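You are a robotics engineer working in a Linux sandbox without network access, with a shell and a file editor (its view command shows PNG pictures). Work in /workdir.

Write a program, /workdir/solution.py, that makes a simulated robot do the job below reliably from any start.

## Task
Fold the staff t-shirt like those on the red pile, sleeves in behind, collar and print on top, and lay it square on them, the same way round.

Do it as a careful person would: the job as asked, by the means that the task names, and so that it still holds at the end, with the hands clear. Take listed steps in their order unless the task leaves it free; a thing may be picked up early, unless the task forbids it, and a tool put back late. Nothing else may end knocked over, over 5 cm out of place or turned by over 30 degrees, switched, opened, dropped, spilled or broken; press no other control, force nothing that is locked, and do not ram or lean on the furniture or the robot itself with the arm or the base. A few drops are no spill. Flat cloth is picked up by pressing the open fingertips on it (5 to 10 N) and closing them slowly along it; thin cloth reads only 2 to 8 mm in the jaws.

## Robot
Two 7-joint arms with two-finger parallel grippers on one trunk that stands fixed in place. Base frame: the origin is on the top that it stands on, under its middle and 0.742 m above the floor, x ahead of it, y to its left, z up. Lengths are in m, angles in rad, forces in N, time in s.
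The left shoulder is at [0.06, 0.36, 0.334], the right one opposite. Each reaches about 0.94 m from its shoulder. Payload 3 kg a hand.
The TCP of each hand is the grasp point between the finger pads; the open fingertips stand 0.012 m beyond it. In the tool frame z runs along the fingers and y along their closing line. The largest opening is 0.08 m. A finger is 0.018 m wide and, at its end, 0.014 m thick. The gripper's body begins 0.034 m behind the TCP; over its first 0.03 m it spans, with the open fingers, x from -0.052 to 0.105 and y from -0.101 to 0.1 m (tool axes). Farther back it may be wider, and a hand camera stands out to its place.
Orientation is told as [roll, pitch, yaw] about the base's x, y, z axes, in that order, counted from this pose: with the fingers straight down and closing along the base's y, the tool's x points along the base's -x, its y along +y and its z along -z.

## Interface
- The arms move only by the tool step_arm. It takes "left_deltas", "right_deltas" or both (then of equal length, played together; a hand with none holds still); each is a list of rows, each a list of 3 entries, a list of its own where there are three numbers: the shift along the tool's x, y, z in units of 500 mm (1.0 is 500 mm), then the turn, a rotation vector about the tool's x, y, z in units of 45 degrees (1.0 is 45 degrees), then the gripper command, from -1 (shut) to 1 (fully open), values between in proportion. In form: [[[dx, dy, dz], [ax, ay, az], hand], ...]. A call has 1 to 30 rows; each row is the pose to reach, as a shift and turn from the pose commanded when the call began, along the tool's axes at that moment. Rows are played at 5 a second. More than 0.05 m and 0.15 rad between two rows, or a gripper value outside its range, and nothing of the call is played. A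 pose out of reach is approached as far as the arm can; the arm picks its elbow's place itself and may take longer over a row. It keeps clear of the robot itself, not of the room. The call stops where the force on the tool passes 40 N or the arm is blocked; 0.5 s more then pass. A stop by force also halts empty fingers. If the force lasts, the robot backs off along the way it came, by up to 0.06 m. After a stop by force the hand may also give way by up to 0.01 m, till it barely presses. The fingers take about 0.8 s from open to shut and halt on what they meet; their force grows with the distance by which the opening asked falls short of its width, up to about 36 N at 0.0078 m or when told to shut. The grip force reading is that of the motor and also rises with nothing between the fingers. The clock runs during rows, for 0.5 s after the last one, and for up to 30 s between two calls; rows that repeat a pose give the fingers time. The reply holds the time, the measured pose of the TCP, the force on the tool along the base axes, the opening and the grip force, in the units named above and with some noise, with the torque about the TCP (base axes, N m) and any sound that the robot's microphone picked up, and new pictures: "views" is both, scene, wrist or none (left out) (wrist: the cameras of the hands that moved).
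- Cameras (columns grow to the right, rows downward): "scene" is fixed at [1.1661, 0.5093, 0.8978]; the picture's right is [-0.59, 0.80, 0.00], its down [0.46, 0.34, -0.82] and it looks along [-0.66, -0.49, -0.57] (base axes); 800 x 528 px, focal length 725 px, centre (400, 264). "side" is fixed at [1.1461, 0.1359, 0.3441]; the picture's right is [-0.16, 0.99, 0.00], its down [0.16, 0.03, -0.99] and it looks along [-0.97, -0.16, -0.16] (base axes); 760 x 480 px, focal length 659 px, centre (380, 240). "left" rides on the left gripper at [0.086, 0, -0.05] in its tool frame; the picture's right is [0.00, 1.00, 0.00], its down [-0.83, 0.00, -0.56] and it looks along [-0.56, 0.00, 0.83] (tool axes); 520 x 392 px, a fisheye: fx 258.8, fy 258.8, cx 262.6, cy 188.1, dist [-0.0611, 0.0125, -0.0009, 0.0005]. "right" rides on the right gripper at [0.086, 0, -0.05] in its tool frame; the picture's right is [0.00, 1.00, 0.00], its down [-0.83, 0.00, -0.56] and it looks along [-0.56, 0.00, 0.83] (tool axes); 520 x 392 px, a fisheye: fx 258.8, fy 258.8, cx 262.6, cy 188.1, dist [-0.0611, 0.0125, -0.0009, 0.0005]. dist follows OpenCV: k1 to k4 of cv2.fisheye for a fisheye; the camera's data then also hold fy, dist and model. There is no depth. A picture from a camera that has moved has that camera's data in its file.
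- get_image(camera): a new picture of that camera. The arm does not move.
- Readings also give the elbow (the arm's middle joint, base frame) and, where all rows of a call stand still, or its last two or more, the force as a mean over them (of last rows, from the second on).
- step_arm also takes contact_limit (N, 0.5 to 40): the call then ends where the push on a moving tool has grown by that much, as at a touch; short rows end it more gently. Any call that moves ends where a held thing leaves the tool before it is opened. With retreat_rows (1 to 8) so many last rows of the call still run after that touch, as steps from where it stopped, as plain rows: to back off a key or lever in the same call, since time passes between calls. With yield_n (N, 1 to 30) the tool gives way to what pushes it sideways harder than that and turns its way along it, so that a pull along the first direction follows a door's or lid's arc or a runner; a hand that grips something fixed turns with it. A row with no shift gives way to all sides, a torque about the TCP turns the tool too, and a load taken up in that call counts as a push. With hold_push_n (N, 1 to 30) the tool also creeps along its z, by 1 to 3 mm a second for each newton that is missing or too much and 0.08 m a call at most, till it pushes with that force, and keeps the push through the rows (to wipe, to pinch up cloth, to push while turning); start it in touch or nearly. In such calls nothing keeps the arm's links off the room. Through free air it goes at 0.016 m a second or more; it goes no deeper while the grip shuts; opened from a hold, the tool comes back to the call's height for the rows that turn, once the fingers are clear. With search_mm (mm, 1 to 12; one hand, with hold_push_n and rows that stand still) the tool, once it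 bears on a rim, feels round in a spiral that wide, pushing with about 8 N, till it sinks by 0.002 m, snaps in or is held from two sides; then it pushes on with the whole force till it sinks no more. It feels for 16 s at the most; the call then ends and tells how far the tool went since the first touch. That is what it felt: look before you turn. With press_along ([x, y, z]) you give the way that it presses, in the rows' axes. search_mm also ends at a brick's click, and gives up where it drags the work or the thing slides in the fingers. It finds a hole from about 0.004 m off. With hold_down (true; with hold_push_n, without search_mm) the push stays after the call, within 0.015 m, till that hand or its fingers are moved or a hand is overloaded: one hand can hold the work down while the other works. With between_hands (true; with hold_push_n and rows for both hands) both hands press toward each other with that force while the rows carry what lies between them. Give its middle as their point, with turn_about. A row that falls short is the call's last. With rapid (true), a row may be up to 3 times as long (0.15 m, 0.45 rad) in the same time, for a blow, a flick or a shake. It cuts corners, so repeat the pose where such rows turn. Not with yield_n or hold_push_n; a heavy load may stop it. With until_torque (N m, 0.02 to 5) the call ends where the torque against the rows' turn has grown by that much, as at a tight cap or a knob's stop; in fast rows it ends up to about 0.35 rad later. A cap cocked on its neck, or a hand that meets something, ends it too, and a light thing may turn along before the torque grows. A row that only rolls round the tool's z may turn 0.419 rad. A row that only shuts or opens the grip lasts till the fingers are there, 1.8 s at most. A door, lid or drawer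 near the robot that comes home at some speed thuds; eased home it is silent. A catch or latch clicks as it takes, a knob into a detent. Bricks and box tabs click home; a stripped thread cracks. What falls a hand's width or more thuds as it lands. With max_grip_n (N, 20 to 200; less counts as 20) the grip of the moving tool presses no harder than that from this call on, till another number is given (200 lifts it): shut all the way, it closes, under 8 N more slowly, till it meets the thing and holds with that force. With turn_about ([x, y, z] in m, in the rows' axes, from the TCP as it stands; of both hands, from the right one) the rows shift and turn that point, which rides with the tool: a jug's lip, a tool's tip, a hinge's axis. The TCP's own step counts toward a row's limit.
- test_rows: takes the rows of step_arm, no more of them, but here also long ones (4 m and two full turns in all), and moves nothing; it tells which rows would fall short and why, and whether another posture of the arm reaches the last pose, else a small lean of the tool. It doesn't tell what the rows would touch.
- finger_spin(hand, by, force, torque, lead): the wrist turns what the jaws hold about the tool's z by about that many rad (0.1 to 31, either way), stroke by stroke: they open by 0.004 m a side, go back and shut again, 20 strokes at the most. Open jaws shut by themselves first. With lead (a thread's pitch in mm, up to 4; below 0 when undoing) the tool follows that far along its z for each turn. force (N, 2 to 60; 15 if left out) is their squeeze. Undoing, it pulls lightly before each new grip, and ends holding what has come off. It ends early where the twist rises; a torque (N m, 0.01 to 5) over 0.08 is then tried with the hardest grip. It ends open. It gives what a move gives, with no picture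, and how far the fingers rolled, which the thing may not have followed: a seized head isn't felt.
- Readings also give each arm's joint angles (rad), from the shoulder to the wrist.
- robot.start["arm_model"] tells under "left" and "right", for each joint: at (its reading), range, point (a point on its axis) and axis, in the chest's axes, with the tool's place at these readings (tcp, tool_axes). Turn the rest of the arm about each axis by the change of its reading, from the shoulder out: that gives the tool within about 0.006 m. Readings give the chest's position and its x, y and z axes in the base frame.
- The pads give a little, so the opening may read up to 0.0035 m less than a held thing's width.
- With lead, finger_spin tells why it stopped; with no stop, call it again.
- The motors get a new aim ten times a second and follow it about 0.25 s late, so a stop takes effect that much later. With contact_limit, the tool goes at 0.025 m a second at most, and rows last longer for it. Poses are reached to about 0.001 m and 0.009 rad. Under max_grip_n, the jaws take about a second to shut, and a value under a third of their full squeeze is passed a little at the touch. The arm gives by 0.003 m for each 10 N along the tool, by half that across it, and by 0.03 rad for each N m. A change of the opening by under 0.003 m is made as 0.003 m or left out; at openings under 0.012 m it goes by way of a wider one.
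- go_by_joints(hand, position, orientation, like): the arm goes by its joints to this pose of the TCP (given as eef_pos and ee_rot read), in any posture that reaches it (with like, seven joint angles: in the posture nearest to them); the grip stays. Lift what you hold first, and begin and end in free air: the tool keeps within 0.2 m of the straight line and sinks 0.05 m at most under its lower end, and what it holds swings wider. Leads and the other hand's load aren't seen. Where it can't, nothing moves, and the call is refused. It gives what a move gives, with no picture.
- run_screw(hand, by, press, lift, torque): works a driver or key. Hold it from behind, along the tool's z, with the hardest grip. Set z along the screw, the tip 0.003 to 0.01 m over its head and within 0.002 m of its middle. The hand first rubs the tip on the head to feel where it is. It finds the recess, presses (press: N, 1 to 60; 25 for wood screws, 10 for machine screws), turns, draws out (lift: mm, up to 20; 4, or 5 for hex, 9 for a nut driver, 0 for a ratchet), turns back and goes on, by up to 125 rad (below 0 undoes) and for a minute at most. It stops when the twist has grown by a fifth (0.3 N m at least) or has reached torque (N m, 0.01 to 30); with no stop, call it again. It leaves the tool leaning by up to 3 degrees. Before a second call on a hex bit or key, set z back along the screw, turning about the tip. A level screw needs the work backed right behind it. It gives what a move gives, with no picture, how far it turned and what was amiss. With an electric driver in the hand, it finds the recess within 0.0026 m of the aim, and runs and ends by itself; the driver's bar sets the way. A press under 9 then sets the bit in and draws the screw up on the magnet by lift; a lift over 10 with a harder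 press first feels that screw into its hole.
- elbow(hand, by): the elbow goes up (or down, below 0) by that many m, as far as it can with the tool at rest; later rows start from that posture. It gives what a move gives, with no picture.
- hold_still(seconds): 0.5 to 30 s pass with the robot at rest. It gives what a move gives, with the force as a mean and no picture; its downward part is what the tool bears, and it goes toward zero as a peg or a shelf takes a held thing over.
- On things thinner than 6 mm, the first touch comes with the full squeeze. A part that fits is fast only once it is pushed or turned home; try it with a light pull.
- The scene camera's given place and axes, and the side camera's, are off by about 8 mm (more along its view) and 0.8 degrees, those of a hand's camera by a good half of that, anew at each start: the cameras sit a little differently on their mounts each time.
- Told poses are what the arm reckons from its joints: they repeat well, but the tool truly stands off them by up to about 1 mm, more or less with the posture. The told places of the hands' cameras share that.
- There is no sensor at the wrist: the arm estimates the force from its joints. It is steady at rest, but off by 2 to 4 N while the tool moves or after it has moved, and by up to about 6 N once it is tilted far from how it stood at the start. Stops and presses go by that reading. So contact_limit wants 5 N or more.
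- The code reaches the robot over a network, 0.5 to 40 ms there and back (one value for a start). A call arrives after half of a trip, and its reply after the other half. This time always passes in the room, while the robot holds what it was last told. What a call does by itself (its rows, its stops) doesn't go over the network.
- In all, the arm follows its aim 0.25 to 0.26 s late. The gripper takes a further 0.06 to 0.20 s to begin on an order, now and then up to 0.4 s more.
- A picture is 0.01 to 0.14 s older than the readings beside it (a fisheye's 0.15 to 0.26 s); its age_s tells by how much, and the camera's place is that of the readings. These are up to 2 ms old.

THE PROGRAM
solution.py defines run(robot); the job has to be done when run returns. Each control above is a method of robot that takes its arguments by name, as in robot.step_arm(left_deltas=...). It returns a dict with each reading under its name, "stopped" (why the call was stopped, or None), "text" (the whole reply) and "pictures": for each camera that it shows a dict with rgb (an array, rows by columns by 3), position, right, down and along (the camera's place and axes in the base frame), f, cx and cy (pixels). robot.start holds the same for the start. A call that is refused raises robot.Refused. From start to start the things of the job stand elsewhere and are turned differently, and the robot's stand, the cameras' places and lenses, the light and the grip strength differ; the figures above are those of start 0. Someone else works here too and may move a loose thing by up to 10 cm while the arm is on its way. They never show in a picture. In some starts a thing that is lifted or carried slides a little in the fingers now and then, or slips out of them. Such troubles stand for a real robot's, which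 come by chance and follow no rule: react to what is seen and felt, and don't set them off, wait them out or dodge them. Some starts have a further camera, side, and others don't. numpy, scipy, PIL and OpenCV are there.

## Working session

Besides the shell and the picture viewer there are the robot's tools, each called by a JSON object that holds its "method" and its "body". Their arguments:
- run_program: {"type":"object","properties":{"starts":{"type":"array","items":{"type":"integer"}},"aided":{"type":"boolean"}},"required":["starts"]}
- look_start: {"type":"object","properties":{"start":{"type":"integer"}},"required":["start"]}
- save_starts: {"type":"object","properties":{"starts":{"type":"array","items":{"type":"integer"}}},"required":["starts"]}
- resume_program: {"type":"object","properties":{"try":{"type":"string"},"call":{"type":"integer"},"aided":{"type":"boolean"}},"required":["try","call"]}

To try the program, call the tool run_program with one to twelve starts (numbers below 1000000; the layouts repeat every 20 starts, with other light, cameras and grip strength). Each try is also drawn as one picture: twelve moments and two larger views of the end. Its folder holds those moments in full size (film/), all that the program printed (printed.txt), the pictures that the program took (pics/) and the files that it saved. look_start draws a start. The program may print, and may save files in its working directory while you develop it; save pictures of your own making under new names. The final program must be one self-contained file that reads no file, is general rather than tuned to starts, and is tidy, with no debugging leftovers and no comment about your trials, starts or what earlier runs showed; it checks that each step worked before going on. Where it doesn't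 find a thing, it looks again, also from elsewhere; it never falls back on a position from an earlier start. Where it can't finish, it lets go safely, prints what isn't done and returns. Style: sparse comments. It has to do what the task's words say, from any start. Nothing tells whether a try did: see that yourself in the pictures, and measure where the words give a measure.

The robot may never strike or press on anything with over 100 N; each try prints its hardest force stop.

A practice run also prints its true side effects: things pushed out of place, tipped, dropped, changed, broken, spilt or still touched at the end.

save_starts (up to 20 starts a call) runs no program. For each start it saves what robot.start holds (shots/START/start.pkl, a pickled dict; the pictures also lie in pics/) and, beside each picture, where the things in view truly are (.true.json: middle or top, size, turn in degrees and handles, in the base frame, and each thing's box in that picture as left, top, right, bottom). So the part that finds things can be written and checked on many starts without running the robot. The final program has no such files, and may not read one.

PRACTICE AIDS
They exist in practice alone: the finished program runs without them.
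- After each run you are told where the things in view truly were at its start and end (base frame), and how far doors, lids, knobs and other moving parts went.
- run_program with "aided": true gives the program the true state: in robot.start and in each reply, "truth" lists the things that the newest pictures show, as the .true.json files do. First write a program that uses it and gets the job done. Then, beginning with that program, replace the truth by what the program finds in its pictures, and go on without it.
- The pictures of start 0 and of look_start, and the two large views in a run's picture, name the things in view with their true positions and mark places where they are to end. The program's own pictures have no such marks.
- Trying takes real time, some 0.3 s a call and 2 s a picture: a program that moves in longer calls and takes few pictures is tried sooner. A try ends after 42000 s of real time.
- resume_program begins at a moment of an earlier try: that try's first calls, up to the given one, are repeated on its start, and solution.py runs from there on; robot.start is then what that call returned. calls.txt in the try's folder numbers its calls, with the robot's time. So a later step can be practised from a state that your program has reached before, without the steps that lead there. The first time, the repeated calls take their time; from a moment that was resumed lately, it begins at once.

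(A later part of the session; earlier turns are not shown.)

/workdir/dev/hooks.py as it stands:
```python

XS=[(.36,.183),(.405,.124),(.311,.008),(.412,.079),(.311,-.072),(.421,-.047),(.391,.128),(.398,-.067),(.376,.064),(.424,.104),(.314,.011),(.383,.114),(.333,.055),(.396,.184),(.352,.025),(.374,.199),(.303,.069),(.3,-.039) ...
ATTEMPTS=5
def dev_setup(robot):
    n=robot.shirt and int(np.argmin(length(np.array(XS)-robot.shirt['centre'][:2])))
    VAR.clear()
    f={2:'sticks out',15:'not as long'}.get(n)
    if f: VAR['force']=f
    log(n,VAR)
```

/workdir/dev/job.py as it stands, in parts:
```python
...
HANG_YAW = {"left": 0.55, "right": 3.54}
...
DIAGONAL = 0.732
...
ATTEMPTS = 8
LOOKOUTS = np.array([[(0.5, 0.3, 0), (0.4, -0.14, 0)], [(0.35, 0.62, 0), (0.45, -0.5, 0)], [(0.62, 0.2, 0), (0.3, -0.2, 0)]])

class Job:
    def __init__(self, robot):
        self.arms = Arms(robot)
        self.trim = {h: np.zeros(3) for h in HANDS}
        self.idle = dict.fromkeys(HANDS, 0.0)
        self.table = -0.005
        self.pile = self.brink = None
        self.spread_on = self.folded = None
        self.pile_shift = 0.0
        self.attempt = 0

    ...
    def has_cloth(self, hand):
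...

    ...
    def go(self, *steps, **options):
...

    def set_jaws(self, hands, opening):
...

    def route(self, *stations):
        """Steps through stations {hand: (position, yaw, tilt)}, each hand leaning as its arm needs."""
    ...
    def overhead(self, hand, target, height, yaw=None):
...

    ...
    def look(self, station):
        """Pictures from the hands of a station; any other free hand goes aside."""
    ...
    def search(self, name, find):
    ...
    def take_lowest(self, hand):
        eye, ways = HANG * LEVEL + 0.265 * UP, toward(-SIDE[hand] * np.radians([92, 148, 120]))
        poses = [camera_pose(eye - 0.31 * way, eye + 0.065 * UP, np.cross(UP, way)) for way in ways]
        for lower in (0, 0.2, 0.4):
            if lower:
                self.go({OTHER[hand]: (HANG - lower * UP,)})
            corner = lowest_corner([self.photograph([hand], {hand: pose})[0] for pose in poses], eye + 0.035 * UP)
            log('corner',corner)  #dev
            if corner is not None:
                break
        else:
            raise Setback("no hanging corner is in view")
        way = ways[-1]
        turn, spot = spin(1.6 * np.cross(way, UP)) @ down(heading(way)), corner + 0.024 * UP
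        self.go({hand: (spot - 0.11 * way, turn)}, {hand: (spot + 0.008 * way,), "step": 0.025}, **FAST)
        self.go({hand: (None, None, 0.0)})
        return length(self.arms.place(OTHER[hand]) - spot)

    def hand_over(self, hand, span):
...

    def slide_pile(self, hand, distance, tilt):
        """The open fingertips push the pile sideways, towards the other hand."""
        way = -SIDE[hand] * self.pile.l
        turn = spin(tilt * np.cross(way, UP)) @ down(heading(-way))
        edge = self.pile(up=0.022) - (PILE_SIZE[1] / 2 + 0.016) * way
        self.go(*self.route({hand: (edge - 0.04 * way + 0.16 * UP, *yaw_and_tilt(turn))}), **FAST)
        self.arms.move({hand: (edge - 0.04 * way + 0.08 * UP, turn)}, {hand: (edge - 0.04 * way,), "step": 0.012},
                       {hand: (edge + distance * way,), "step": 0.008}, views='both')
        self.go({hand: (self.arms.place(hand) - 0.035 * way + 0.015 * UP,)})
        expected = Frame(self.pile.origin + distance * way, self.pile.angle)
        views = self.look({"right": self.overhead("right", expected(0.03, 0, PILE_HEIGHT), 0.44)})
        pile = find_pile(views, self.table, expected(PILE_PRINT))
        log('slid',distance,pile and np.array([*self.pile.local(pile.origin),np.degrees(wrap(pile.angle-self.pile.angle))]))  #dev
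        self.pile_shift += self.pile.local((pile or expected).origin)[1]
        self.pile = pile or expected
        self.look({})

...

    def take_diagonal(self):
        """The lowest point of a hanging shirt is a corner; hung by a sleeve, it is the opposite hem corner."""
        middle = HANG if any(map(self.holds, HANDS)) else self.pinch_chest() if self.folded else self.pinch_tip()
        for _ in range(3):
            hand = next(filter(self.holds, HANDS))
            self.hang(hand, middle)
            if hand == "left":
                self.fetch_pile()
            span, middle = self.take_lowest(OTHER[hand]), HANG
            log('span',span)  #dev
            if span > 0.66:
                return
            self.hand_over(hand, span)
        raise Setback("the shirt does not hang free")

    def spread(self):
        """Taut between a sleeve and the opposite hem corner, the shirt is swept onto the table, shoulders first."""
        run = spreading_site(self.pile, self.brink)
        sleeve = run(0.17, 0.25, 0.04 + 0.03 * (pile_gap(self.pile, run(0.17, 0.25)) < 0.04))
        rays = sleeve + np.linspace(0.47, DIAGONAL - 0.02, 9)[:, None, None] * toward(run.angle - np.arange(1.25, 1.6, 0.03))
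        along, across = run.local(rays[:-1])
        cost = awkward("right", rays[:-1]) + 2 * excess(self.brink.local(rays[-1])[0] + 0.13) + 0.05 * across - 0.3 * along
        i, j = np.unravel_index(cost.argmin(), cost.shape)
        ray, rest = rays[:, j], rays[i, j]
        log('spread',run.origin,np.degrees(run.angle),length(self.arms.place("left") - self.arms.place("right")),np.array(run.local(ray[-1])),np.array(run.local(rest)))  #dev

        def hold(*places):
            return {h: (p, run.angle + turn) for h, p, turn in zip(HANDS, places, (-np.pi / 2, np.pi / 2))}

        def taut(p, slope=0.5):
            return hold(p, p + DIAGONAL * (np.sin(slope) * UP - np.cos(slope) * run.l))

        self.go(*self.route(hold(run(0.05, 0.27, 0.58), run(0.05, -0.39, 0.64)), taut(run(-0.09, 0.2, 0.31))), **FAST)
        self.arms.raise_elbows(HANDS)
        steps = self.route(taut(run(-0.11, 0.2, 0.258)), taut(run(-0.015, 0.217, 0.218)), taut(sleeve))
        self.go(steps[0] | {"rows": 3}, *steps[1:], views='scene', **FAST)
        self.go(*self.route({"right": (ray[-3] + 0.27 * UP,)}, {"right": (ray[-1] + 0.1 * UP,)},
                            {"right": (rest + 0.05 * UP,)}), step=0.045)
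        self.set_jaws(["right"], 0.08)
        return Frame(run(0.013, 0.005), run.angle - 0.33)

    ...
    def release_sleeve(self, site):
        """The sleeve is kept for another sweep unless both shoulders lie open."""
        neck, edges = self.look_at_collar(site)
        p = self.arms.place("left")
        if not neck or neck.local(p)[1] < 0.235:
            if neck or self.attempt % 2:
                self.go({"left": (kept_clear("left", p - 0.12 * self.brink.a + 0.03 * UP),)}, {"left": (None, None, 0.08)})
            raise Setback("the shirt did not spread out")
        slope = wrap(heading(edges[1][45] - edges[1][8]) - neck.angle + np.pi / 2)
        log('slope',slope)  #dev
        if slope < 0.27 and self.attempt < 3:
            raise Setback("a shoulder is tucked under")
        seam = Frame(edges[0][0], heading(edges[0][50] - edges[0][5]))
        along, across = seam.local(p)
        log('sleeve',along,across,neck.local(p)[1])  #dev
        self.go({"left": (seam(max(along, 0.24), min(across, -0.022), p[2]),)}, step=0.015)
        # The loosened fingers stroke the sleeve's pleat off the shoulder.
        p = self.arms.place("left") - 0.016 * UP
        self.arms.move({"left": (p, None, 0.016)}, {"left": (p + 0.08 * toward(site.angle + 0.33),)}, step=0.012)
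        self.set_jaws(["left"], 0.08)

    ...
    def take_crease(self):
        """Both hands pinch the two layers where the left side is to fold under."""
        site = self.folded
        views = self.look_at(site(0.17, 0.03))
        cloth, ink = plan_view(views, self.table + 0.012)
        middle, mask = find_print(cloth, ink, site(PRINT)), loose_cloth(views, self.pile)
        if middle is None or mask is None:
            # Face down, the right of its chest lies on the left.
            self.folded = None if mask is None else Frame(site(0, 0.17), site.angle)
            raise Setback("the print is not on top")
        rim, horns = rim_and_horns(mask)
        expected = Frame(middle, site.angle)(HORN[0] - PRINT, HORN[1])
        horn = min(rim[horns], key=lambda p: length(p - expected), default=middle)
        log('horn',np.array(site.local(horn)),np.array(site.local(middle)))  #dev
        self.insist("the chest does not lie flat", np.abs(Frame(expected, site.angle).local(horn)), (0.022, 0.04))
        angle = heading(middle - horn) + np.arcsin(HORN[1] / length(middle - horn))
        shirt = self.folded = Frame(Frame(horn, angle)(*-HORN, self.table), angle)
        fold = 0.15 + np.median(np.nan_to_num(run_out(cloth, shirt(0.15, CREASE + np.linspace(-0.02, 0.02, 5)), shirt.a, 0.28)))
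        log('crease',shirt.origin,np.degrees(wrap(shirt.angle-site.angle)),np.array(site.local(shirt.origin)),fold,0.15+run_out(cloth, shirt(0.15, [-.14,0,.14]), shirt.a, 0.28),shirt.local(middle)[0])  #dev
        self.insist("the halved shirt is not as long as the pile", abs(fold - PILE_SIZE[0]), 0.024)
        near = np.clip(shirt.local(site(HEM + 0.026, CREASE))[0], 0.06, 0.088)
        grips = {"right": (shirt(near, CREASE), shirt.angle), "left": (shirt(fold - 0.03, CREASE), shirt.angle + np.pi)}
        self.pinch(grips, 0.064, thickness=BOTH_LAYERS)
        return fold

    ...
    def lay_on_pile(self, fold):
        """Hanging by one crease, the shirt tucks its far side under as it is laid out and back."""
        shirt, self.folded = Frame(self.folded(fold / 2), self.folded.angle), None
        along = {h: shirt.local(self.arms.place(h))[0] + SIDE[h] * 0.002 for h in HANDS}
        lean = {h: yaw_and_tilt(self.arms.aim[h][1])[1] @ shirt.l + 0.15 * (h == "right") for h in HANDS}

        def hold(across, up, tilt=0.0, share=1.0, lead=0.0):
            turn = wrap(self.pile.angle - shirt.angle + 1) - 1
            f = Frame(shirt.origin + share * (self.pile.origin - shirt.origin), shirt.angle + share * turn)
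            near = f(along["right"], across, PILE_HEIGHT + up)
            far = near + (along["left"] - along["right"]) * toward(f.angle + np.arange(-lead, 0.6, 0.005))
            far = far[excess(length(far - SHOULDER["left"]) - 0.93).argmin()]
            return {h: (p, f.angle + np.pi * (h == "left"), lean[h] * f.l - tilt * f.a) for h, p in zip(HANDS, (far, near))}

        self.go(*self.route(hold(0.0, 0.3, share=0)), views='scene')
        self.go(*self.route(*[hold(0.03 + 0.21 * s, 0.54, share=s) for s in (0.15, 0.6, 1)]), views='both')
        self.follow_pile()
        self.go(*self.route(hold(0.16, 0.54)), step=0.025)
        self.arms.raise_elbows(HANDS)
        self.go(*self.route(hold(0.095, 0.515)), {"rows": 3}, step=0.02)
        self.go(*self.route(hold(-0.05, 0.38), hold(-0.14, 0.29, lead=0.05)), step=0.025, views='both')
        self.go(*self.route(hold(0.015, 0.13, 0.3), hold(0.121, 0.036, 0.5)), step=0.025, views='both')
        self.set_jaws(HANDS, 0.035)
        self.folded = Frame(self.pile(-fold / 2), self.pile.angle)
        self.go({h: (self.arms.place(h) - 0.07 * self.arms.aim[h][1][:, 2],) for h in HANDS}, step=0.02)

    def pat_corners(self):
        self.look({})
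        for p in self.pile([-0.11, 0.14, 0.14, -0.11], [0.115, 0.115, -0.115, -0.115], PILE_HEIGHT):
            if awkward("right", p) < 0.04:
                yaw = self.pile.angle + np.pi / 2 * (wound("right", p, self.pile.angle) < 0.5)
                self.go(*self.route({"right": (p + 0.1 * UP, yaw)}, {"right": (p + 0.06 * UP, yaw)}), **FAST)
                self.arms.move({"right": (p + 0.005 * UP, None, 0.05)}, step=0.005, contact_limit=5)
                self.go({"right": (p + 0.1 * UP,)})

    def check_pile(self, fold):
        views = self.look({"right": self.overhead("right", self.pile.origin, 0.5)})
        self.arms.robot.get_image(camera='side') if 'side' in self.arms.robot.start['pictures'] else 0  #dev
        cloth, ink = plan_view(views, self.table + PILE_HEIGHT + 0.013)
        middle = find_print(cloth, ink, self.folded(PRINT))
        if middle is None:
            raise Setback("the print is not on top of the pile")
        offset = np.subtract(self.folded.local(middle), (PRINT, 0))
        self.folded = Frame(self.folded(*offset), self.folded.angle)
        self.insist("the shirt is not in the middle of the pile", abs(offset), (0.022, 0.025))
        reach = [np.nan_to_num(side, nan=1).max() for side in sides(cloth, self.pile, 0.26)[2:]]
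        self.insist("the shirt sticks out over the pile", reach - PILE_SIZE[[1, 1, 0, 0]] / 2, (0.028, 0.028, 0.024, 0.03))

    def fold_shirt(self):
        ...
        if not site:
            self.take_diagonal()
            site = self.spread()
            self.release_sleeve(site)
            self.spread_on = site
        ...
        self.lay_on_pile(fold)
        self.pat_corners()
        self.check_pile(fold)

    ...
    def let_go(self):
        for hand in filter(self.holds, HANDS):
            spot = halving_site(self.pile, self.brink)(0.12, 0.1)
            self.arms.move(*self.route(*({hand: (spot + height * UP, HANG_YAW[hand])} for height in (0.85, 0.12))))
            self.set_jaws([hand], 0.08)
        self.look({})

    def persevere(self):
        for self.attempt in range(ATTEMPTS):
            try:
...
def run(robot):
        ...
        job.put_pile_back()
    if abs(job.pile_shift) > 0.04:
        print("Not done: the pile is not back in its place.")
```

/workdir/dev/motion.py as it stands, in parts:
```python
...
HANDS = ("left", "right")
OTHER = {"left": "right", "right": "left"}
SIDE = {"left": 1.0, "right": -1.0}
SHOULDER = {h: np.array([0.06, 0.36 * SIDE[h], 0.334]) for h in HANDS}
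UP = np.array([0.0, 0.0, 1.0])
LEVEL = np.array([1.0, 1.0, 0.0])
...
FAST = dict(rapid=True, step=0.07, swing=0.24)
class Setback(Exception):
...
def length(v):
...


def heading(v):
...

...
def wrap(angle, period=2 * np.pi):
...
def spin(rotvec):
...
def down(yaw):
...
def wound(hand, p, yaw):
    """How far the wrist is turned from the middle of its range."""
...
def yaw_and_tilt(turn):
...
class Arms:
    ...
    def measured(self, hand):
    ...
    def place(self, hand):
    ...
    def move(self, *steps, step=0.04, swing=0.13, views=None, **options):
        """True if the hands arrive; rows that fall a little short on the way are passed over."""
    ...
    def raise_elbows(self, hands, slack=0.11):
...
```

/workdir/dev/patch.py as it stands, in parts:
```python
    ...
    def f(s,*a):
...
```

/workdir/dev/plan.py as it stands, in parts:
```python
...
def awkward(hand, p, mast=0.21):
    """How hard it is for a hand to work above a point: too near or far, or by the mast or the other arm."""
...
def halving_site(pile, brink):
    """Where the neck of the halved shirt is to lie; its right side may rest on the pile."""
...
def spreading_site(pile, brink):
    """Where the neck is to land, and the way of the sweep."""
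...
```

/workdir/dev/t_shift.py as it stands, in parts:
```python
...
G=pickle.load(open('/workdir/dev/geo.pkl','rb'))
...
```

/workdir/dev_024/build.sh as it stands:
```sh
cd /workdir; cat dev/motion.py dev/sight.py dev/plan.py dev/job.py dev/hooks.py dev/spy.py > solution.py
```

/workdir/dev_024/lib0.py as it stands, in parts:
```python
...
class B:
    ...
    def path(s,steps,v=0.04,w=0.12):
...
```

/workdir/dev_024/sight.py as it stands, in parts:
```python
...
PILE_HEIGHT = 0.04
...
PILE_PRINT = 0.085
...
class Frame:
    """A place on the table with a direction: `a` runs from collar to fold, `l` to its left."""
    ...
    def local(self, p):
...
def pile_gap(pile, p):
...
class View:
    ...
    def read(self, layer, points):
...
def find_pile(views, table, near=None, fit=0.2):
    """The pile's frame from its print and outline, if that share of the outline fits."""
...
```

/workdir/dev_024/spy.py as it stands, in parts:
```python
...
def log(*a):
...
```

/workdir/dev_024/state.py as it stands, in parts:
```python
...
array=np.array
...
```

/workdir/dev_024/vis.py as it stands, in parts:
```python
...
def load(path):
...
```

```bash
cd /workdir && sed -i '/int(s)>=20/d' dev/t_shift.py && python3 dev/t_shift.py
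```

```text
20 R0.793 sh0.00 spr[0.3  0.32] -10 c0.054 g0.182 m0.043| half[ 0.2  -0.07] 25 c0.099 gapN-0.00 gapF0.04
41 R0.828 sh0.00 spr[0.3  0.29] -14 c0.040 g0.144 m0.088| half[0.21 0.06] 0 c0.101 gapN0.10 gapF0.14
21 R0.827 sh0.00 spr[0.3  0.29] -14 c0.040 g0.145 m0.088| half[0.21 0.06] 0 c0.101 gapN0.10 gapF0.14
42 R0.883 sh0.00 spr[ 0.27 -0.07] 10 c0.175 g0.121 m0.036| half[ 0.3  -0.25] 45 c0.070 gapN0.08 gapF0.06
43 R0.893 sh0.00 spr[0.3  0.29] -14 c0.033 g0.236 m0.057| half[ 0.22 -0.1 ] 25 c0.056 gapN0.04 gapF0.18
44 R0.911 sh0.00 spr[ 0.26 -0.04] 14 c0.147 g0.111 m0.037| half[ 0.28 -0.26] 40 c0.072 gapN0.08 gapF0.08
24 R0.912 sh0.00 spr[ 0.26 -0.04] 14 c0.150 g0.113 m0.034| half[ 0.28 -0.26] 40 c0.072 gapN0.08 gapF0.08
45
   R1.005
   sh0.00 spr[ 0.28 -0.03] 20 c0.074 g0.130 m0.067| half[ 0.26 -0.21] 29 c0.036 gapN0.16 gapF0.10
   sh0.09 spr[ 0.31 -0.27] 10 c0.156 g0.107 m0.190| half[ 0.25 -0.26] 29 c0.065 gapN0.05 gapF-0.01
26 R0.714 sh0.00 spr[0.28 0.34] -5 c0.163 g0.108 m0.035| half[0.23 0.01] 14 c0.213 gapN-0.03 gapF0.05
27
   R0.955
   sh0.00 spr[ 0.28 -0.03] 20 c0.070 g0.170 m0.071| half[ 0.26 -0.2 ] 29 c0.028 gapN0.20 gapF0.10
   sh0.04 spr[ 0.28 -0.03] 20 c0.074 g0.135 m0.071| half[ 0.31 -0.18] 45 c0.039 gapN0.14 gapF0.18
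48
   R0.939
   sh0.00 spr[0.3  0.29] -14 c0.030 g0.272 m0.061| half[ 0.22 -0.09] 20 c0.048 gapN0.08 gapF0.19
   sh0.02 spr[0.3  0.29] -14 c0.030 g0.253 m0.061| half[ 0.24 -0.04] 10 c0.055 gapN0.11 gapF0.17
49 R0.849 sh0.00 spr[0.3  0.29] -14 c0.047 g0.162 m0.139| half[0.24 0.19] -5 c0.060 gapN0.25 gapF0.27
29 R0.849 sh0.00 spr[0.3  0.29] -14 c0.044 g0.163 m0.137| half[0.24 0.19] -5 c0.062 gapN0.25 gapF0.27
30
   R0.962
   sh0.00 spr[ 0.27 -0.07] 10 c0.158 g0.108 m0.040| half[ 0.28 -0.26] 40 c0.057 gapN0.09 gapF0.06
   sh0.04 spr[ 0.3  -0.24] 5 c0.180 g0.103 m0.146| half[ 0.25 -0.26] 29 c0.069 gapN0.07 gapF-0.01
31 R0.799 sh0.00 spr[0.3  0.31] -10 c0.043 g0.185 m0.050| half[ 0.26 -0.03] 14 c0.093 gapN0.02 gapF0.07
52 R0.864 sh0.00 spr[ 0.28 -0.03] 20 c0.148 g0.110 m0.053| half[ 0.34 -0.22] 59 c0.062 gapN0.08 gapF0.05
53 R0.835 sh0.00 spr[0.3  0.29] -14 c0.038 g0.200 m0.051| half[ 0.2  -0.07] 25 c0.090 gapN0.03 gapF0.12
34 R0.892 sh0.00 spr[ 0.26 -0.04] 14 c0.144 g0.108 m0.073| half[ 0.26 -0.22] 29 c0.066 gapN0.10 gapF0.03
35 R0.726 sh0.00 spr[0.29 0.31] -10 c0.105 g0.154 m0.032| half[ 0.23 -0.01] 14 c0.113 gapN0.01 gapF0.12
56 R0.850 sh0.00 spr[ 0.28 -0.08] 10 c0.158 g0.111 m0.079| half[ 0.32 -0.24] 55 c0.067 gapN0.07 gapF0.05
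57
   R1.066
   sh0.00 spr[ 0.32 -0.08] 20 c0.051 g0.119 m0.082| half[ 0.33 -0.24] 59 c0.018 gapN0.17 gapF0.27
   sh0.15 spr[ 0.32 -0.24] 14 c0.106 g0.105 m0.194| half[ 0.28 -0.26] 40 c0.062 gapN0.03 gapF0.02
38
   R0.951
   sh0.00 spr[0.34 0.01] -5 c0.133 g0.112 m0.043| half[ 0.23 -0.11] 25 c0.025 gapN0.19 gapF0.12
   sh0.03 spr[0.34 0.03] -5 c0.172 g0.097 m0.033| half[ 0.26 -0.1 ] 35 c0.031 gapN0.15 gapF0.14
59 R0.791 sh0.00 spr[0.33 0.32] -14 c0.008 g0.156 m0.179| half[0.28 0.18] -10 c0.029 gapN0.19 gapF0.13
39 R0.791 sh0.00 spr[0.33 0.32] -14 c0.010 g0.158 m0.173| half[0.28 0.18] -10 c0.029 gapN0.19 gapF0.13
```

```bash
cd /workdir && cat > dev/t_rot.py <<'E'
exec(open('/workdir/dev/t_shift.py').read().split('for s,')[0])
po,pa,bo,ba=G['57']; d=np.array([-.1,.028,0]); G['17']=(po+d,pa,bo+d,ba)
for s,(po,pa,bo,ba) in sorted(G.items(),key=lambda k:int(k[0])%20):
    p,b=Frame(po,pa),Frame(bo,ba)
    R=length((p(.147,-.14)-SHOULDER['left'])*LEVEL)
    if R<.943: continue
    print(s,'R%.3f'%R)
    for icr in (1e3,.4,.16):
        sh=R-.92; th=sh/(icr+.147); q=Frame(Frame(p(-icr),pa+th)(icr),pa+th); r=spreading_site(q,b); h=halving_site(q,b)
        print('   th%2d R%.3f over%.3f spr%s %d c%.3f g%.3f m%.3f| half%s %d c%.3f gapN%.2f gapF%.2f'%(np.degrees(th),length((q(.147,-.14)-SHOULDER['left'])*LEVEL),b.local(q(.177,-.136))[0],np.round(r.origin[:2],2),np.degrees(r.angle),r.cost,pile_gap(q,r(-.048,-.195)),-b.local(r(.138,.188))[0],np.round(h.origin[:2],2),np.degrees(h.angle),h.cost,pile_gap(q,h(0.04)),pile_gap(q,h(.34))))
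E
python3 dev/t_rot.py; grep -hE '^(spread|halve)' runs/027_start77/log.txt | cut -c1-80; for s in 17 57 3 63; do python3 - <<E
import json
T=json.load(open('shots/$s/pics/000_scene.true.json'))['things'] if __import__('os').path.exists('shots/$s') else []
print($s,[(t['name'][:12],t.get('centre')) for t in T][:6])
E
done
```

```text
45 R1.005
   th 0 R0.920 over-0.098 spr[ 0.31 -0.27] 10 c0.156 g0.107 m0.190| half[ 0.25 -0.26] 29 c0.065 gapN0.05 gapF-0.01
   th 8 R0.920 over-0.084 spr[ 0.26 -0.04] 14 c0.106 g0.105 m0.078| half[ 0.26 -0.21] 29 c0.056 gapN0.11 gapF0.06
   th15 R0.917 over-0.073 spr[ 0.28 -0.03] 20 c0.080 g0.107 m0.067| half[ 0.26 -0.22] 29 c0.052 gapN0.13 gapF0.07
27 R0.955
   th 0 R0.921 over-0.092 spr[ 0.28 -0.03] 20 c0.074 g0.135 m0.071| half[ 0.31 -0.18] 45 c0.039 gapN0.14 gapF0.18
   th 3 R0.919 over-0.086 spr[ 0.28 -0.03] 20 c0.073 g0.145 m0.071| half[ 0.31 -0.18] 45 c0.036 gapN0.14 gapF0.20
   th 6 R0.917 over-0.081 spr[ 0.28 -0.03] 20 c0.072 g0.151 m0.071| half[ 0.31 -0.18] 45 c0.034 gapN0.14 gapF0.20
30 R0.962
   th 0 R0.920 over-0.110 spr[ 0.3  -0.24] 5 c0.180 g0.103 m0.146| half[ 0.25 -0.26] 29 c0.069 gapN0.07 gapF-0.01
   th 4 R0.920 over-0.101 spr[ 0.26 -0.05] 10 c0.167 g0.110 m0.032| half[ 0.28 -0.26] 40 c0.067 gapN0.07 gapF0.04
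   th 7 R0.919 over-0.094 spr[ 0.26 -0.06] 10 c0.160 g0.120 m0.039| half[ 0.28 -0.26] 40 c0.063 gapN0.08 gapF0.05
57 R1.066
   th 0 R0.921 over-0.128 spr[ 0.32 -0.24] 14 c0.106 g0.105 m0.194| half[ 0.28 -0.26] 40 c0.062 gapN0.03 gapF0.02
   th15 R0.920 over-0.111 spr[ 0.28 -0.03] 20 c0.061 g0.108 m0.070| half[ 0.26 -0.19] 29 c0.049 gapN0.15 gapF0.06
   th27 R0.914 over-0.100 spr[ 0.28 -0.03] 20 c0.056 g0.146 m0.070| half[ 0.26 -0.19] 29 c0.038 gapN0.17 gapF0.10
17 R0.975
   th 0 R0.920 over-0.140 spr[ 0.3  -0.26] 5 c0.197 g0.101 m0.166| half[ 0.25 -0.26] 29 c0.071 gapN0.04 gapF0.00
   th 5 R0.920 over-0.128 spr[ 0.25 -0.04] 10 c0.181 g0.105 m0.039| half[ 0.27 -0.25] 35 c0.068 gapN0.07 gapF0.05
   th10 R0.919 over-0.120 spr[ 0.26 -0.04] 14 c0.157 g0.104 m0.038| half[ 0.27 -0.25] 35 c0.064 gapN0.08 gapF0.06
38 R0.951
   th 0 R0.920 over-0.083 spr[0.34 0.03] -5 c0.172 g0.097 m0.033| half[ 0.26 -0.1 ] 35 c0.031 gapN0.15 gapF0.14
   th 3 R0.921 over-0.077 spr[0.34 0.03] -5 c0.146 g0.111 m0.033| half[ 0.26 -0.1 ] 35 c0.030 gapN0.16 gapF0.13
   th 5 R0.921 over-0.072 spr[0.34 0.02] -5 c0.136 g0.114 m0.038| half[ 0.23 -0.11] 25 c0.028 gapN0.18 gapF0.08
spread [0.31, -0.22, -0.0085] 10.0 0.7098 [0.3945, -0.4257] [0.385, -0.397]
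halve [0.33, -0.24, -0.0085] 60.0
17 [('staff t-shir', [0.3, -0.039, 0.036]), ('folded staff', [0.515, -0.348, 0.021]), ('folded staff', [0.515, -0.34, 0.002])]
57 []
3 [('staff t-shir', [0.412, 0.079, 0.038]), ('folded staff', [0.36, -0.266, 0.024]), ('folded staff', [0.365, -0.26, 0.004])]
63 [('staff t-shir', [0.396, 0.178, 0.04]), ('folded staff', [0.344, -0.167, 0.026]), ('folded staff', [0.349, -0.161, 0.007])]
```

```bash
cd /workdir && python3 - <<'E'
import re,glob,numpy as np
for d in sorted(glob.glob('runs/027_start*')):
    L=open(d+'/log.txt').read()
    m=re.search(r'\ncrease.*?\npinch (\{.*?\})',L,re.S)
    if not m: continue
    P=eval(m[1]); out=[]
    for h in P:
        q=re.findall(r'take_crease/pinch t \S+ '+h[0]+r'(\[.*?\])',L[m.end():])[:2]
        t=re.search(r'press_and_shut t \S+ '+h[0]+r'(\[.*?\])',L[m.end():])
        out+=[h[0],*[np.round(1000*(np.array(eval(x))-P[h][0]-[0,0,z])).astype(int).tolist() for x,z in zip(q+[t[1]],(.15,.042,.016))]]
    print(d[14:],*out)
E
```

```text
117 r [0, -1, 0] [0, 0, 1] [1, 1, 5] l [0, 0, 1] [0, 0, 1] [1, -1, 2]
61 r [22, -17, -2] [0, 0, 0] [1, 1, 1] l [0, -1, 0] [0, -1, 0] [-1, 0, 2]
62 r [0, 0, -1] [0, 0, -1] [1, 0, 4] l [-1, 0, -1] [-1, 1, -1] [0, -1, 4]
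63 r [-2, -2, -1] [0, -1, -1] [0, 0, 0] l [1, -1, 0] [1, -2, 0] [1, -2, 1]
67 r [-2, 0, 0] [-1, 1, 0] [1, 1, 3] l [0, 0, 1] [0, -1, -1] [1, -1, 4]
68 r [-1, -2, 0] [0, -1, 0] [2, 1, 5] l [0, 0, 0] [0, -1, 0] [0, 0, 5]
69 r [16, -4, 1] [-1, -1, 1] [0, 1, 2] l [0, 0, 0] [1, 0, 0] [1, 1, 2]
70 r [-2, 0, -1] [-1, 0, -2] [-1, 1, 3] l [0, 1, -3] [-1, 0, -2] [0, 0, 3]
75 r [-206, 156, -41] [-215, 169, -39] [2, 1, -1]
77 r [-1, -1, -1] [0, 0, 0] [0, 0, 5] l [-2, 0, -1] [-1, 1, -1] [0, 0, 2]
78 r [1, 0, -1] [0, 1, 0] [1, 2, 2] l [0, 0, -1] [1, 1, -1] [1, 0, 3]
```

```bash
cd /workdir && cp -r dev dev_027 && python3 - <<'E'
import re
s=open('dev/job.py').read()
def rep(a,b,n=1):
    global s
    assert s.count(a)>=1,a
    s=s.replace(a,b)
i=s.index('    def slide_pile'); j=s.index('    def take_diagonal')
s=s[:i]+'''    def push_pile(self, hand, goal, tilt):
        """The fingertips push the pile's far end towards the other hand."""
        way = -SIDE[hand] * self.pile.l
        turn = spin(tilt * np.cross(way, UP)) @ down(heading(-way))
        start, end = (pile(0.11, 0.151 * SIDE[hand], 0.023) for pile in (self.pile, goal))
        self.go(*self.route({hand: (start - 0.04 * way + 0.16 * UP, *yaw_and_tilt(turn))}), **FAST)
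        sag = self.arms.place(hand) - self.arms.measured(hand)[0]
        beside = start - 0.04 * way + sag
        self.arms.move({hand: (beside + 0.08 * UP, turn, 0.025), "step": 0.03}, {hand: (beside,)},
                       {hand: (start + sag,)}, {hand: (end + sag,)}, step=0.009, views='both')
        self.go({hand: (self.arms.place(hand) - 0.035 * way + 0.015 * UP,)})
        views = self.look({"right": self.overhead("right", goal(0.03, 0, PILE_HEIGHT), 0.44)})
        self.pile = find_pile(views, self.table, goal(PILE_PRINT)) or goal
        log('slid',*[np.array([*f.local(self.pile.origin),np.degrees(wrap(self.pile.angle-f.angle))]).round(3) for f in (goal,self.home)])  #dev
        self.look({})

    def fetch_pile(self):
        """A pile whose far corner is out of the left hand's reach is turned nearer until the job is done."""
        beyond = length((self.pile(0.147, -0.14) - SHOULDER["left"]) * LEVEL) - 0.918
        if beyond > 0.025:
            self.home = self.home or self.pile
            turned = Frame(self.pile(-0.16), self.pile.angle + beyond / 0.31)
            self.push_pile("right", Frame(turned(0.16), turned.angle), 0.2)

    def pile_is_home(self):
        return not self.home or length(self.pile(0.11) - self.home(0.11)) < 0.02

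    def put_pile_back(self):
        for _ in range(2):
            if self.home and self.home.local(self.pile(0.11))[1] > 0.02:
                self.look({})
                self.push_pile("left", self.home, 0.6)

'''.replace('''    def pile_is_home(self):
        return not self.home or length(self.pile(0.11) - self.home(0.11)) < 0.02

''','')+s[j:]
rep('''        self.pile = self.brink = None
''','''        self.pile = self.home = self.brink = None
''')
rep('''        self.pile_shift = 0.0
''','')
rep('''    if abs(job.pile_shift) > 0.04:''','''    if job.home and length(job.pile.origin - job.home.origin) > 0.045:''')
rep('''            if span > 0.66:
                return
''','''            if span > 0.66:
                return max(span + 0.022, DIAGONAL)
''')
rep('def spread(self):','def spread(self, diagonal):')
rep('np.linspace(0.47, DIAGONAL - 0.02, 9)','np.linspace(0.47, diagonal - 0.02, 9)')
rep('p + DIAGONAL * (np.sin','p + diagonal * (np.sin')
rep('''            self.take_diagonal()
            site = self.spread()
''','''            site = self.spread(self.take_diagonal())
''')
rep('''        way = ways[-1]
        turn, spot = spin(1.6 * np.cross(way, UP)) @ down(heading(way)), corner + 0.024 * UP
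        self.go({hand: (spot - 0.11 * way, turn)}, {hand: (spot + 0.008 * way,), "step": 0.025}, **FAST)
        self.go({hand: (None, None, 0.0)})
        return length(self.arms.place(OTHER[hand]) - spot)
''','''        spot = corner + 0.024 * UP
        for way in ways[::-1]:
            turn = spin(1.6 * np.cross(way, UP)) @ down(heading(way))
            self.go({hand: (spot - 0.11 * way, turn)}, {hand: (spot + 0.008 * way,), "step": 0.025}, **FAST)
            self.set_jaws([hand], 0.0)
            if self.has_cloth(hand):
                return length(self.arms.place(OTHER[hand]) - spot)
            self.go({hand: (None, None, 0.08)}, {hand: (spot - 0.11 * way,)})
        raise Setback("the hanging corner was missed")
''')
rep('if slope < 0.27 and self.attempt < 3:','if slope < 0.27 and not self.attempt:')
rep('(0.022, 0.04))','(0.032, 0.04))')
rep('abs(offset), (0.022, 0.025))','abs(offset), 0.028)')
rep('(0.028, 0.028, 0.024, 0.03))','(0.033, 0.033, 0.03, 0.036))')
rep('''        self.go({h: (self.arms.place(h) - 0.07 * self.arms.aim[h][1][:, 2],) for h in HANDS}, step=0.02)''','''        self.arms.move({h: (self.arms.place(h) - 0.07 * self.arms.aim[h][1][:, 2],) for h in HANDS}, step=0.02)''')
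i=s.index('    def pat_corners'); j=s.index('    def check_pile')
s=s[:i]+'''    def pat_edges(self):
        self.look({})
        for p in self.pile(*PATS.T, PILE_HEIGHT):
            if awkward("right", p) < 0.04:
                yaw = self.pile.angle + np.pi / 2 * (wound("right", p, self.pile.angle) < 0.5)
                self.go(*self.route({"right": (p + 0.09 * UP, yaw)}, {"right": (p + 0.055 * UP, yaw)}), **FAST)
                self.arms.move({"right": (p + 0.005 * UP, None, 0.05)}, step=0.004, contact_limit=5)
                self.go({"right": (p + 0.09 * UP,)})

'''+s[j:]
rep('''        self.pat_corners()
''','''        with suppress(Setback):
            self.pat_edges()
''')
rep('''LOOKOUTS =''','''PATS = np.array([(-0.11, 0.115), (0.02, 0.115), (0.14, 0.115), (0.14, 0.05), (0.14, -0.05), (0.14, -0.115), (0.02, -0.115), (-0.11, -0.115)])
LOOKOUTS =''')
rep('''        for hand in filter(self.holds, HANDS):
            spot = halving_site(self.pile, self.brink)(0.12, 0.1)
            self.arms.move(*self.route(*({hand: (spot + height * UP, HANG_YAW[hand])} for height in (0.85, 0.12))))
''','''        for hand in filter(self.holds, HANDS):
            spot = halving_site(self.pile, self.brink)(0.15, 0.1)
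            with suppress(Setback):
                self.look({})
                self.go(*self.route({hand: (spot + 0.85 * UP, HANG_YAW[hand])}, {hand: (spot + 0.5 * UP, 0.0)}))
                self.arms.raise_elbows([hand])
                self.go(*self.route({hand: (spot + 0.14 * UP,)}))
''')
open('dev/job.py','w').write(s)
h=open('dev/hooks.py').read()
h=h.replace("{2:'sticks out',15:'not as long'}","{11:'sticks out',12:'not as long'}").replace('ATTEMPTS=5','ATTEMPTS=3')
open('dev/hooks.py','w').write(h)
E
sed -i 's/pat_corners/pat_edges/' dev/*.sh; sh dev/build.sh; cat dev/patch.py | head -30; python3 dev/fake.py 5 1 2>&1 | tail -20 | cut -c1-200
```

```text
S=solution
S.lowest_corner=lambda v,a:np.array([.39,.02,.29])
S.find_collar=lambda m,e:(e,[e(-.016+np.arange(70)*.0025*.45,s*(.08+np.arange(70)*.0025*.89))*S.LEVEL for s in(1,-1)])
def patched(name,**fake):
    o=getattr(S.Job,name)
    def f(s,*a):
        old={k:getattr(S,k) for k in fake}
        for k,v in fake.items(): setattr(S,k,(lambda v,n:lambda *a:v(n))(v,s.folded))
        try: return o(s,*a)
        finally:
            for k,v in old.items(): setattr(S,k,v)
    setattr(S.Job,name,f)
patched('take_crease',run_out=lambda n:np.array([.2]),rim_and_horns=lambda n:(np.array([n(-.016,.08)*S.LEVEL]),[0]),find_print=lambda n:n(.24)*S.LEVEL,loose_cloth=lambda n:1)
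patched('look_at_collar',loose_cloth=lambda n:1)
patched('check_pile',find_print=lambda n:n(.24)*S.LEVEL,sides=lambda n:(0,0,*np.array([[.14],[.14],[.17],[.18]])))
Fake.elbow=lambda s,**k:dict(s.st)
Fake.go_by_joints=lambda s,**k:dict(s.st)
S.find_hem=lambda c,s:np.array([.04,.22])
if os.environ.get('FAR'):
    _lp=S.Job.locate_pile
    def lp(s):
        _lp(s); d=np.array([.105,-.027,0]); s.pile.origin+=d; s.brink.origin+=d
        S.find_pile=lambda v,t,near,fit=0:S.Frame(near-S.PILE_PRINT*s.pile.a,s.pile.angle)
    S.Job.locate_pile=lp
5 199 94 14.7
1 184 86 13.5
```

```bash
cd /workdir && sed -i 's/S.find_pile=lambda v,t,near,fit=0:.*/S.find_pile=lambda v,t,near,fit=0:None/' dev/patch.py && FAR=1 python3 dev/fake.py 17 2>&1 | tail -20 | cut -c1-200; python3 dev/fake.py 7 10 18 2>&1 | tail; grep -n "log.txt\|chdir" dev/fake.py; grep -hE '^(slid|spread|halve|SETB|Trace)' /tmp/log.txt log.txt 2>/dev/null | cut -c1-200; ls shots | sort -n | tr '\n' ' '
```

```text
17 230 103 16.4
7 200 94 14.4
10 200 94 14.6
18 200 94 14.6
62:os.makedirs('/tmp/fk',exist_ok=True); os.chdir('/tmp/fk'); sys.path.insert(0,'/workdir')
0 1 2 3 4 5 6 7 8 9 10 11 12 13 14 15 16 17 18 19 60 61 62 63 64 65 66 67 68 69 70 71 72 73 74 75 76 77 78 79 80 81 82 83 84 85 86 87 88 89 90 91 92 93 94 96 97 98 117 137 
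```

```bash
cd /workdir && grep -hE '^(slid|spread|halve|SETB|Trace)' /tmp/fk/log.txt | cut -c1-160
```

```text
slid [-0.002, -0.022, -7.588] [-0.0, 0.0, 0.282]
spread [0.28, -0.03, -0.003] 20.0 0.7265 [0.3578, -0.4537] [0.3495, -0.4225]
halve [0.26, -0.21, -0.003] 30.0
slid [-0.002, -0.026, -9.562] [-0.0, 0.001, 0.061]
spread [0.26, -0.06, -0.004] 10.0 0.7265 [0.3997, -0.4412] [0.3895, -0.4105]
halve [0.28, -0.26, -0.004] 40.0
slid [-0.001, -0.017, -6.307] [-0.0, 0.0, 0.056]
spread [0.34, 0.01, -0.007] -5.0 0.7265 [0.3997, -0.4412] [0.3895, -0.4105]
halve [0.23, -0.11, -0.007] 25.0
```

{"method": "run_program", "body": {"starts": [105,125,107,110,97,137,118,100,106,111,112,104], "aided": true}}

```text
start 105: the program ran to its end; ended at 250 s after 100 calls; force stops 0; side effects: none; picture: runs/028_start105/film.png
truly, at the start (base frame, m): staff t-shirt middle [0.421, -0.047, 0.043], its own corners (two of the hem, then the upper outer ends) [[0.351, 0.016, 0.004], [0.443, -0.042, 0.001], [0.274, -0.074, 0.011], [0.418, 0.045, 0.0]], the middle of its top edge [0.472, -0.149, 0.004], 12% lying open; folded staff t-shirt middle [0.56, -0.357, 0.028], turned 132.0 degrees; folded staff t-shirt middle [0.56, -0.349, 0.009], turned 130.0 degrees
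truly, at the end (base frame, m): staff t-shirt middle [0.551, -0.357, 0.051], its own corners (two of the hem, then the upper outer ends) [[0.445, -0.424, 0.05], [0.434, -0.386, 0.043], [0.514, -0.415, 0.056], [0.489, -0.391, 0.039]], the middle of its top edge [0.432, -0.485, 0.04], 29% lying open

start 125: the program ran to its end; ended at 258 s after 99 calls; force stops 0; side effects: none; picture: runs/028_start125/film.png
truly, at the start (base frame, m): staff t-shirt middle [0.421, -0.047, 0.034], its own corners (two of the hem, then the upper outer ends) [[0.351, 0.016, -0.005], [0.443, -0.042, -0.008], [0.274, -0.074, 0.002], [0.418, 0.045, -0.008]], the middle of its top edge [0.472, -0.149, -0.005], 12% lying open; folded staff t-shirt middle [0.56, -0.357, 0.02], turned 132.0 degrees; folded staff t-shirt middle [0.56, -0.349, 0.0], turned 130.0 degrees
truly, at the end (base frame, m): staff t-shirt middle [0.554, -0.354, 0.041], its own corners (two of the hem, then the upper outer ends) [[0.475, -0.424, 0.031], [0.425, -0.383, 0.035], [0.5, -0.44, 0.04], [0.487, -0.344, 0.031]], the middle of its top edge [0.424, -0.48, 0.032], 29% lying open

start 107: the program ran to its end; ended at 267 s after 102 calls; force stops 0; side effects: none; picture: runs/028_start107/film.png
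truly, at the start (base frame, m): staff t-shirt middle [0.398, -0.067, 0.043], its own corners (two of the hem, then the upper outer ends) [[0.471, -0.126, 0.004], [0.377, -0.073, 0.001], [0.543, -0.032, 0.011], [0.406, -0.158, 0.0]], the middle of its top edge [0.341, 0.033, 0.004], 12% lying open; folded staff t-shirt middle [0.58, -0.358, 0.029], turned 154.0 degrees; folded staff t-shirt middle [0.577, -0.35, 0.009], turned 152.0 degrees
truly, at the end (base frame, m): staff t-shirt middle [0.574, -0.357, 0.05], its own corners (two of the hem, then the upper outer ends) [[0.515, -0.445, 0.04], [0.494, -0.427, 0.054], [0.556, -0.43, 0.057], [0.501, -0.404, 0.04]], the middle of its top edge [0.49, -0.52, 0.04], 30% lying open

start 110: the program ran to its end; ended at 255 s after 101 calls; force stops 0; side effects: none; picture: runs/028_start110/film.png
truly, at the start (base frame, m): staff t-shirt middle [0.314, 0.011, 0.042], its own corners (two of the hem, then the upper outer ends) [[0.237, 0.065, 0.003], [0.335, 0.018, 0.0], [0.172, -0.034, 0.01], [0.3, 0.101, 0.0]], the middle of its top edge [0.377, -0.085, 0.003], 12% lying open; folded staff t-shirt middle [0.54, -0.328, 0.028], turned 136.0 degrees; folded staff t-shirt middle [0.539, -0.32, 0.008], turned 134.0 degrees
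truly, at the end (base frame, m): staff t-shirt middle [0.535, -0.322, 0.049], its own corners (two of the hem, then the upper outer ends) [[0.462, -0.397, 0.039], [0.437, -0.359, 0.04], [0.434, -0.268, 0.046], [0.473, -0.345, 0.039]], the middle of its top edge [0.412, -0.464, 0.04], 30% lying open

start 97: the program ran to its end; ended at 259 s after 102 calls; force stops 0; side effects: none; picture: runs/028_start97/film.png
truly, at the start (base frame, m): staff t-shirt middle [0.3, -0.039, 0.034], its own corners (two of the hem, then the upper outer ends) [[0.377, -0.094, -0.005], [0.279, -0.046, -0.008], [0.443, 0.004, 0.002], [0.313, -0.129, -0.009]], the middle of its top edge [0.238, 0.057, -0.005], 12% lying open; folded staff t-shirt middle [0.515, -0.348, 0.019], turned 131.0 degrees; folded staff t-shirt middle [0.515, -0.34, 0.0], turned 129.0 degrees
truly, at the end (base frame, m): staff t-shirt middle [0.512, -0.353, 0.04], its own corners (two of the hem, then the upper outer ends) [[0.412, -0.435, 0.031], [0.387, -0.39, 0.032], [0.499, -0.423, 0.045], [0.425, -0.374, 0.036]], the middle of its top edge [0.374, -0.465, 0.031], 29% lying open

start 137: the program ran to its end; ended at 112 s after 54 calls; force stops 0; side effects: none; picture: runs/028_start137/film.png
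truly, at the start (base frame, m): staff t-shirt middle [0.408, -0.066, 0.037], its own corners (two of the hem, then the upper outer ends) [[0.485, -0.121, -0.002], [0.388, -0.074, -0.005], [0.551, -0.023, 0.005], [0.422, -0.157, -0.005]], the middle of its top edge [0.346, 0.03, -0.002], 12% lying open; folded staff t-shirt middle [0.623, -0.375, 0.023], turned 131.0 degrees; folded staff t-shirt middle [0.623, -0.367, 0.004], turned 129.0 degrees
truly, at the end (base frame, m): staff t-shirt middle [0.326, -0.071, 0.049], its own corners (two of the hem, then the upper outer ends) [[0.348, -0.007, -0.005], [0.275, -0.076, 0.014], [0.299, -0.034, 0.144], [0.285, -0.081, -0.005]], the middle of its top edge [0.336, 0.011, 0.079], 11% lying open
Attempt 1: a pose was out of reach.
Attempt 2: a pose was out of reach.
Attempt 3: a pose was out of reach.
Not done: the shirt does not lie neatly folded on the pile.

start 118: the program ran to its end; ended at 248 s after 101 calls; force stops 0; side effects: none; picture: runs/028_start118/film.png
truly, at the start (base frame, m): staff t-shirt middle [0.444, 0.007, 0.035], its own corners (two of the hem, then the upper outer ends) [[0.387, 0.083, -0.004], [0.466, 0.008, -0.007], [0.294, 0.009, 0.003], [0.459, 0.097, -0.008]], the middle of its top edge [0.474, -0.103, -0.004], 12% lying open; folded staff t-shirt middle [0.515, -0.31, 0.02], turned 128.0 degrees; folded staff t-shirt middle [0.516, -0.301, 0.001], turned 126.0 degrees
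truly, at the end (base frame, m): staff t-shirt middle [0.519, -0.302, 0.043], its own corners (two of the hem, then the upper outer ends) [[0.425, -0.362, 0.042], [0.397, -0.325, 0.036], [0.484, -0.359, 0.055], [0.485, -0.326, 0.031]], the middle of its top edge [0.384, -0.425, 0.032], 29% lying open

start 100: the program ran to its end; ended at 217 s after 90 calls; force stops 0; side effects: none; picture: runs/028_start100/film.png
truly, at the start (base frame, m): staff t-shirt middle [0.36, 0.183, 0.044], its own corners (two of the hem, then the upper outer ends) [[0.391, 0.094, 0.004], [0.339, 0.189, 0.001], [0.502, 0.135, 0.011], [0.319, 0.101, 0.001]], the middle of its top edge [0.365, 0.297, 0.005], 12% lying open; folded staff t-shirt middle [0.401, -0.142, 0.029], turned 107.0 degrees; folded staff t-shirt middle [0.405, -0.135, 0.01], turned 104.0 degrees
truly, at the end (base frame, m): staff t-shirt middle [0.411, -0.133, 0.052], its own corners (two of the hem, then the upper outer ends) [[0.284, -0.169, 0.051], [0.293, -0.105, 0.05], [0.375, -0.186, 0.057], [0.337, -0.107, 0.04]], the middle of its top edge [0.249, -0.201, 0.041], 28% lying open; folded staff t-shirt middle [0.401, -0.142, 0.029], turned 107.0 degrees; folded staff t-shirt middle [0.405, -0.135, 0.01], turned 104.0 degrees

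start 106: the program ran to its end; ended at 92 s after 36 calls; force stops 0; side effects: staff shirt on the floor; picture: runs/028_start106/film.png
truly, at the start (base frame, m): staff t-shirt middle [0.391, 0.128, 0.041], its own corners (two of the hem, then the upper outer ends) [[0.359, 0.217, 0.002], [0.413, 0.122, -0.001], [0.249, 0.173, 0.009], [0.431, 0.21, -0.001]], the middle of its top edge [0.389, 0.014, 0.002], 12% lying open; folded staff t-shirt middle [0.381, -0.168, 0.027], turned 103.0 degrees; folded staff t-shirt middle [0.385, -0.161, 0.008], turned 100.0 degrees
truly, at the end (base frame, m): staff t-shirt middle [0.654, 0.081, -0.715], its own corners (two of the hem, then the upper outer ends) [[0.794, 0.163, -0.735], [0.685, 0.147, -0.683], [0.537, 0.17, -0.741], [0.65, -0.02, -0.741]], the middle of its top edge [0.687, 0.113, -0.741], 19% lying open
Attempt 1: the collar does not lie open.
Attempt 2: the collar does not lie open.
Attempt 3: the shirt is not in view.
Not done: the shirt does not lie neatly folded on the pile.

start 111: the program ran to its end; ended at 427 s after 167 calls; force stops 1, the hardest at 46 N; side effects: none; picture: runs/028_start111/film.png
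truly, at the start (base frame, m): staff t-shirt middle [0.383, 0.114, 0.039], its own corners (two of the hem, then the upper outer ends) [[0.414, 0.025, 0.0], [0.362, 0.12, -0.003], [0.525, 0.066, 0.007], [0.341, 0.033, -0.004]], the middle of its top edge [0.389, 0.229, 0.0], 12% lying open; folded staff t-shirt middle [0.383, -0.163, 0.025], turned 105.0 degrees; folded staff t-shirt middle [0.387, -0.156, 0.005], turned 102.0 degrees
truly, at the end (base frame, m): staff t-shirt middle [0.419, 0.125, 0.041], its own corners (two of the hem, then the upper outer ends) [[0.351, 0.146, 0.1], [0.479, 0.087, 0.059], [0.428, 0.183, -0.004], [0.364, 0.1, 0.003]], the middle of its top edge [0.446, 0.071, -0.002], 11% lying open
Attempt 1: FORCED the shirt sticks out over the pile.
Attempt 2: the shirt did not spread out.
Attempt 3: the shirt did not spread out.
Not done: the shirt does not lie neatly folded on the pile.

start 112: the program ran to its end; ended at 361 s after 148 calls; force stops 0; side effects: none; picture: runs/028_start112/film.png
truly, at the start (base frame, m): staff t-shirt middle [0.333, 0.055, 0.041], its own corners (two of the hem, then the upper outer ends) [[0.25, 0.102, 0.002], [0.353, 0.065, -0.001], [0.195, -0.002, 0.009], [0.31, 0.144, -0.002]], the middle of its top edge [0.405, -0.034, 0.002], 12% lying open; folded staff t-shirt middle [0.595, -0.189, 0.027], turned 155.0 degrees; folded staff t-shirt middle [0.592, -0.182, 0.007], turned 152.0 degrees
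truly, at the end (base frame, m): staff t-shirt middle [0.597, -0.164, 0.048], its own corners (two of the hem, then the upper outer ends) [[0.562, -0.251, 0.045], [0.471, -0.262, 0.049], [0.562, -0.233, 0.051], [0.538, -0.168, 0.037]], the middle of its top edge [0.522, -0.333, 0.038], 29% lying open; folded staff t-shirt middle [0.595, -0.189, 0.027], turned 155.0 degrees; folded staff t-shirt middle [0.592, -0.182, 0.007], turned 152.0 degrees
Attempt 1: FORCED the halved shirt is not as long as the pile.

start 104: the program ran to its end; ended at 229 s after 91 calls; force stops 0; side effects: none; picture: runs/028_start104/film.png
truly, at the start (base frame, m): staff t-shirt middle [0.311, -0.072, 0.041], its own corners (two of the hem, then the upper outer ends) [[0.378, -0.138, 0.002], [0.29, -0.076, -0.001], [0.459, -0.052, 0.009], [0.31, -0.163, -0.002]], the middle of its top edge [0.265, 0.033, 0.002], 12% lying open; folded staff t-shirt middle [0.505, -0.331, 0.026], turned 145.0 degrees; folded staff t-shirt middle [0.503, -0.323, 0.007], turned 142.0 degrees
truly, at the end (base frame, m): staff t-shirt middle [0.506, -0.321, 0.047], its own corners (two of the hem, then the upper outer ends) [[0.447, -0.436, 0.038], [0.416, -0.383, 0.049], [0.483, -0.371, 0.06], [0.442, -0.35, 0.046]], the middle of its top edge [0.395, -0.467, 0.038], 30% lying open; folded staff t-shirt middle [0.504, -0.331, 0.026], turned 145.0 degrees; folded staff t-shirt middle [0.503, -0.323, 0.007], turned 142.0 degrees
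```

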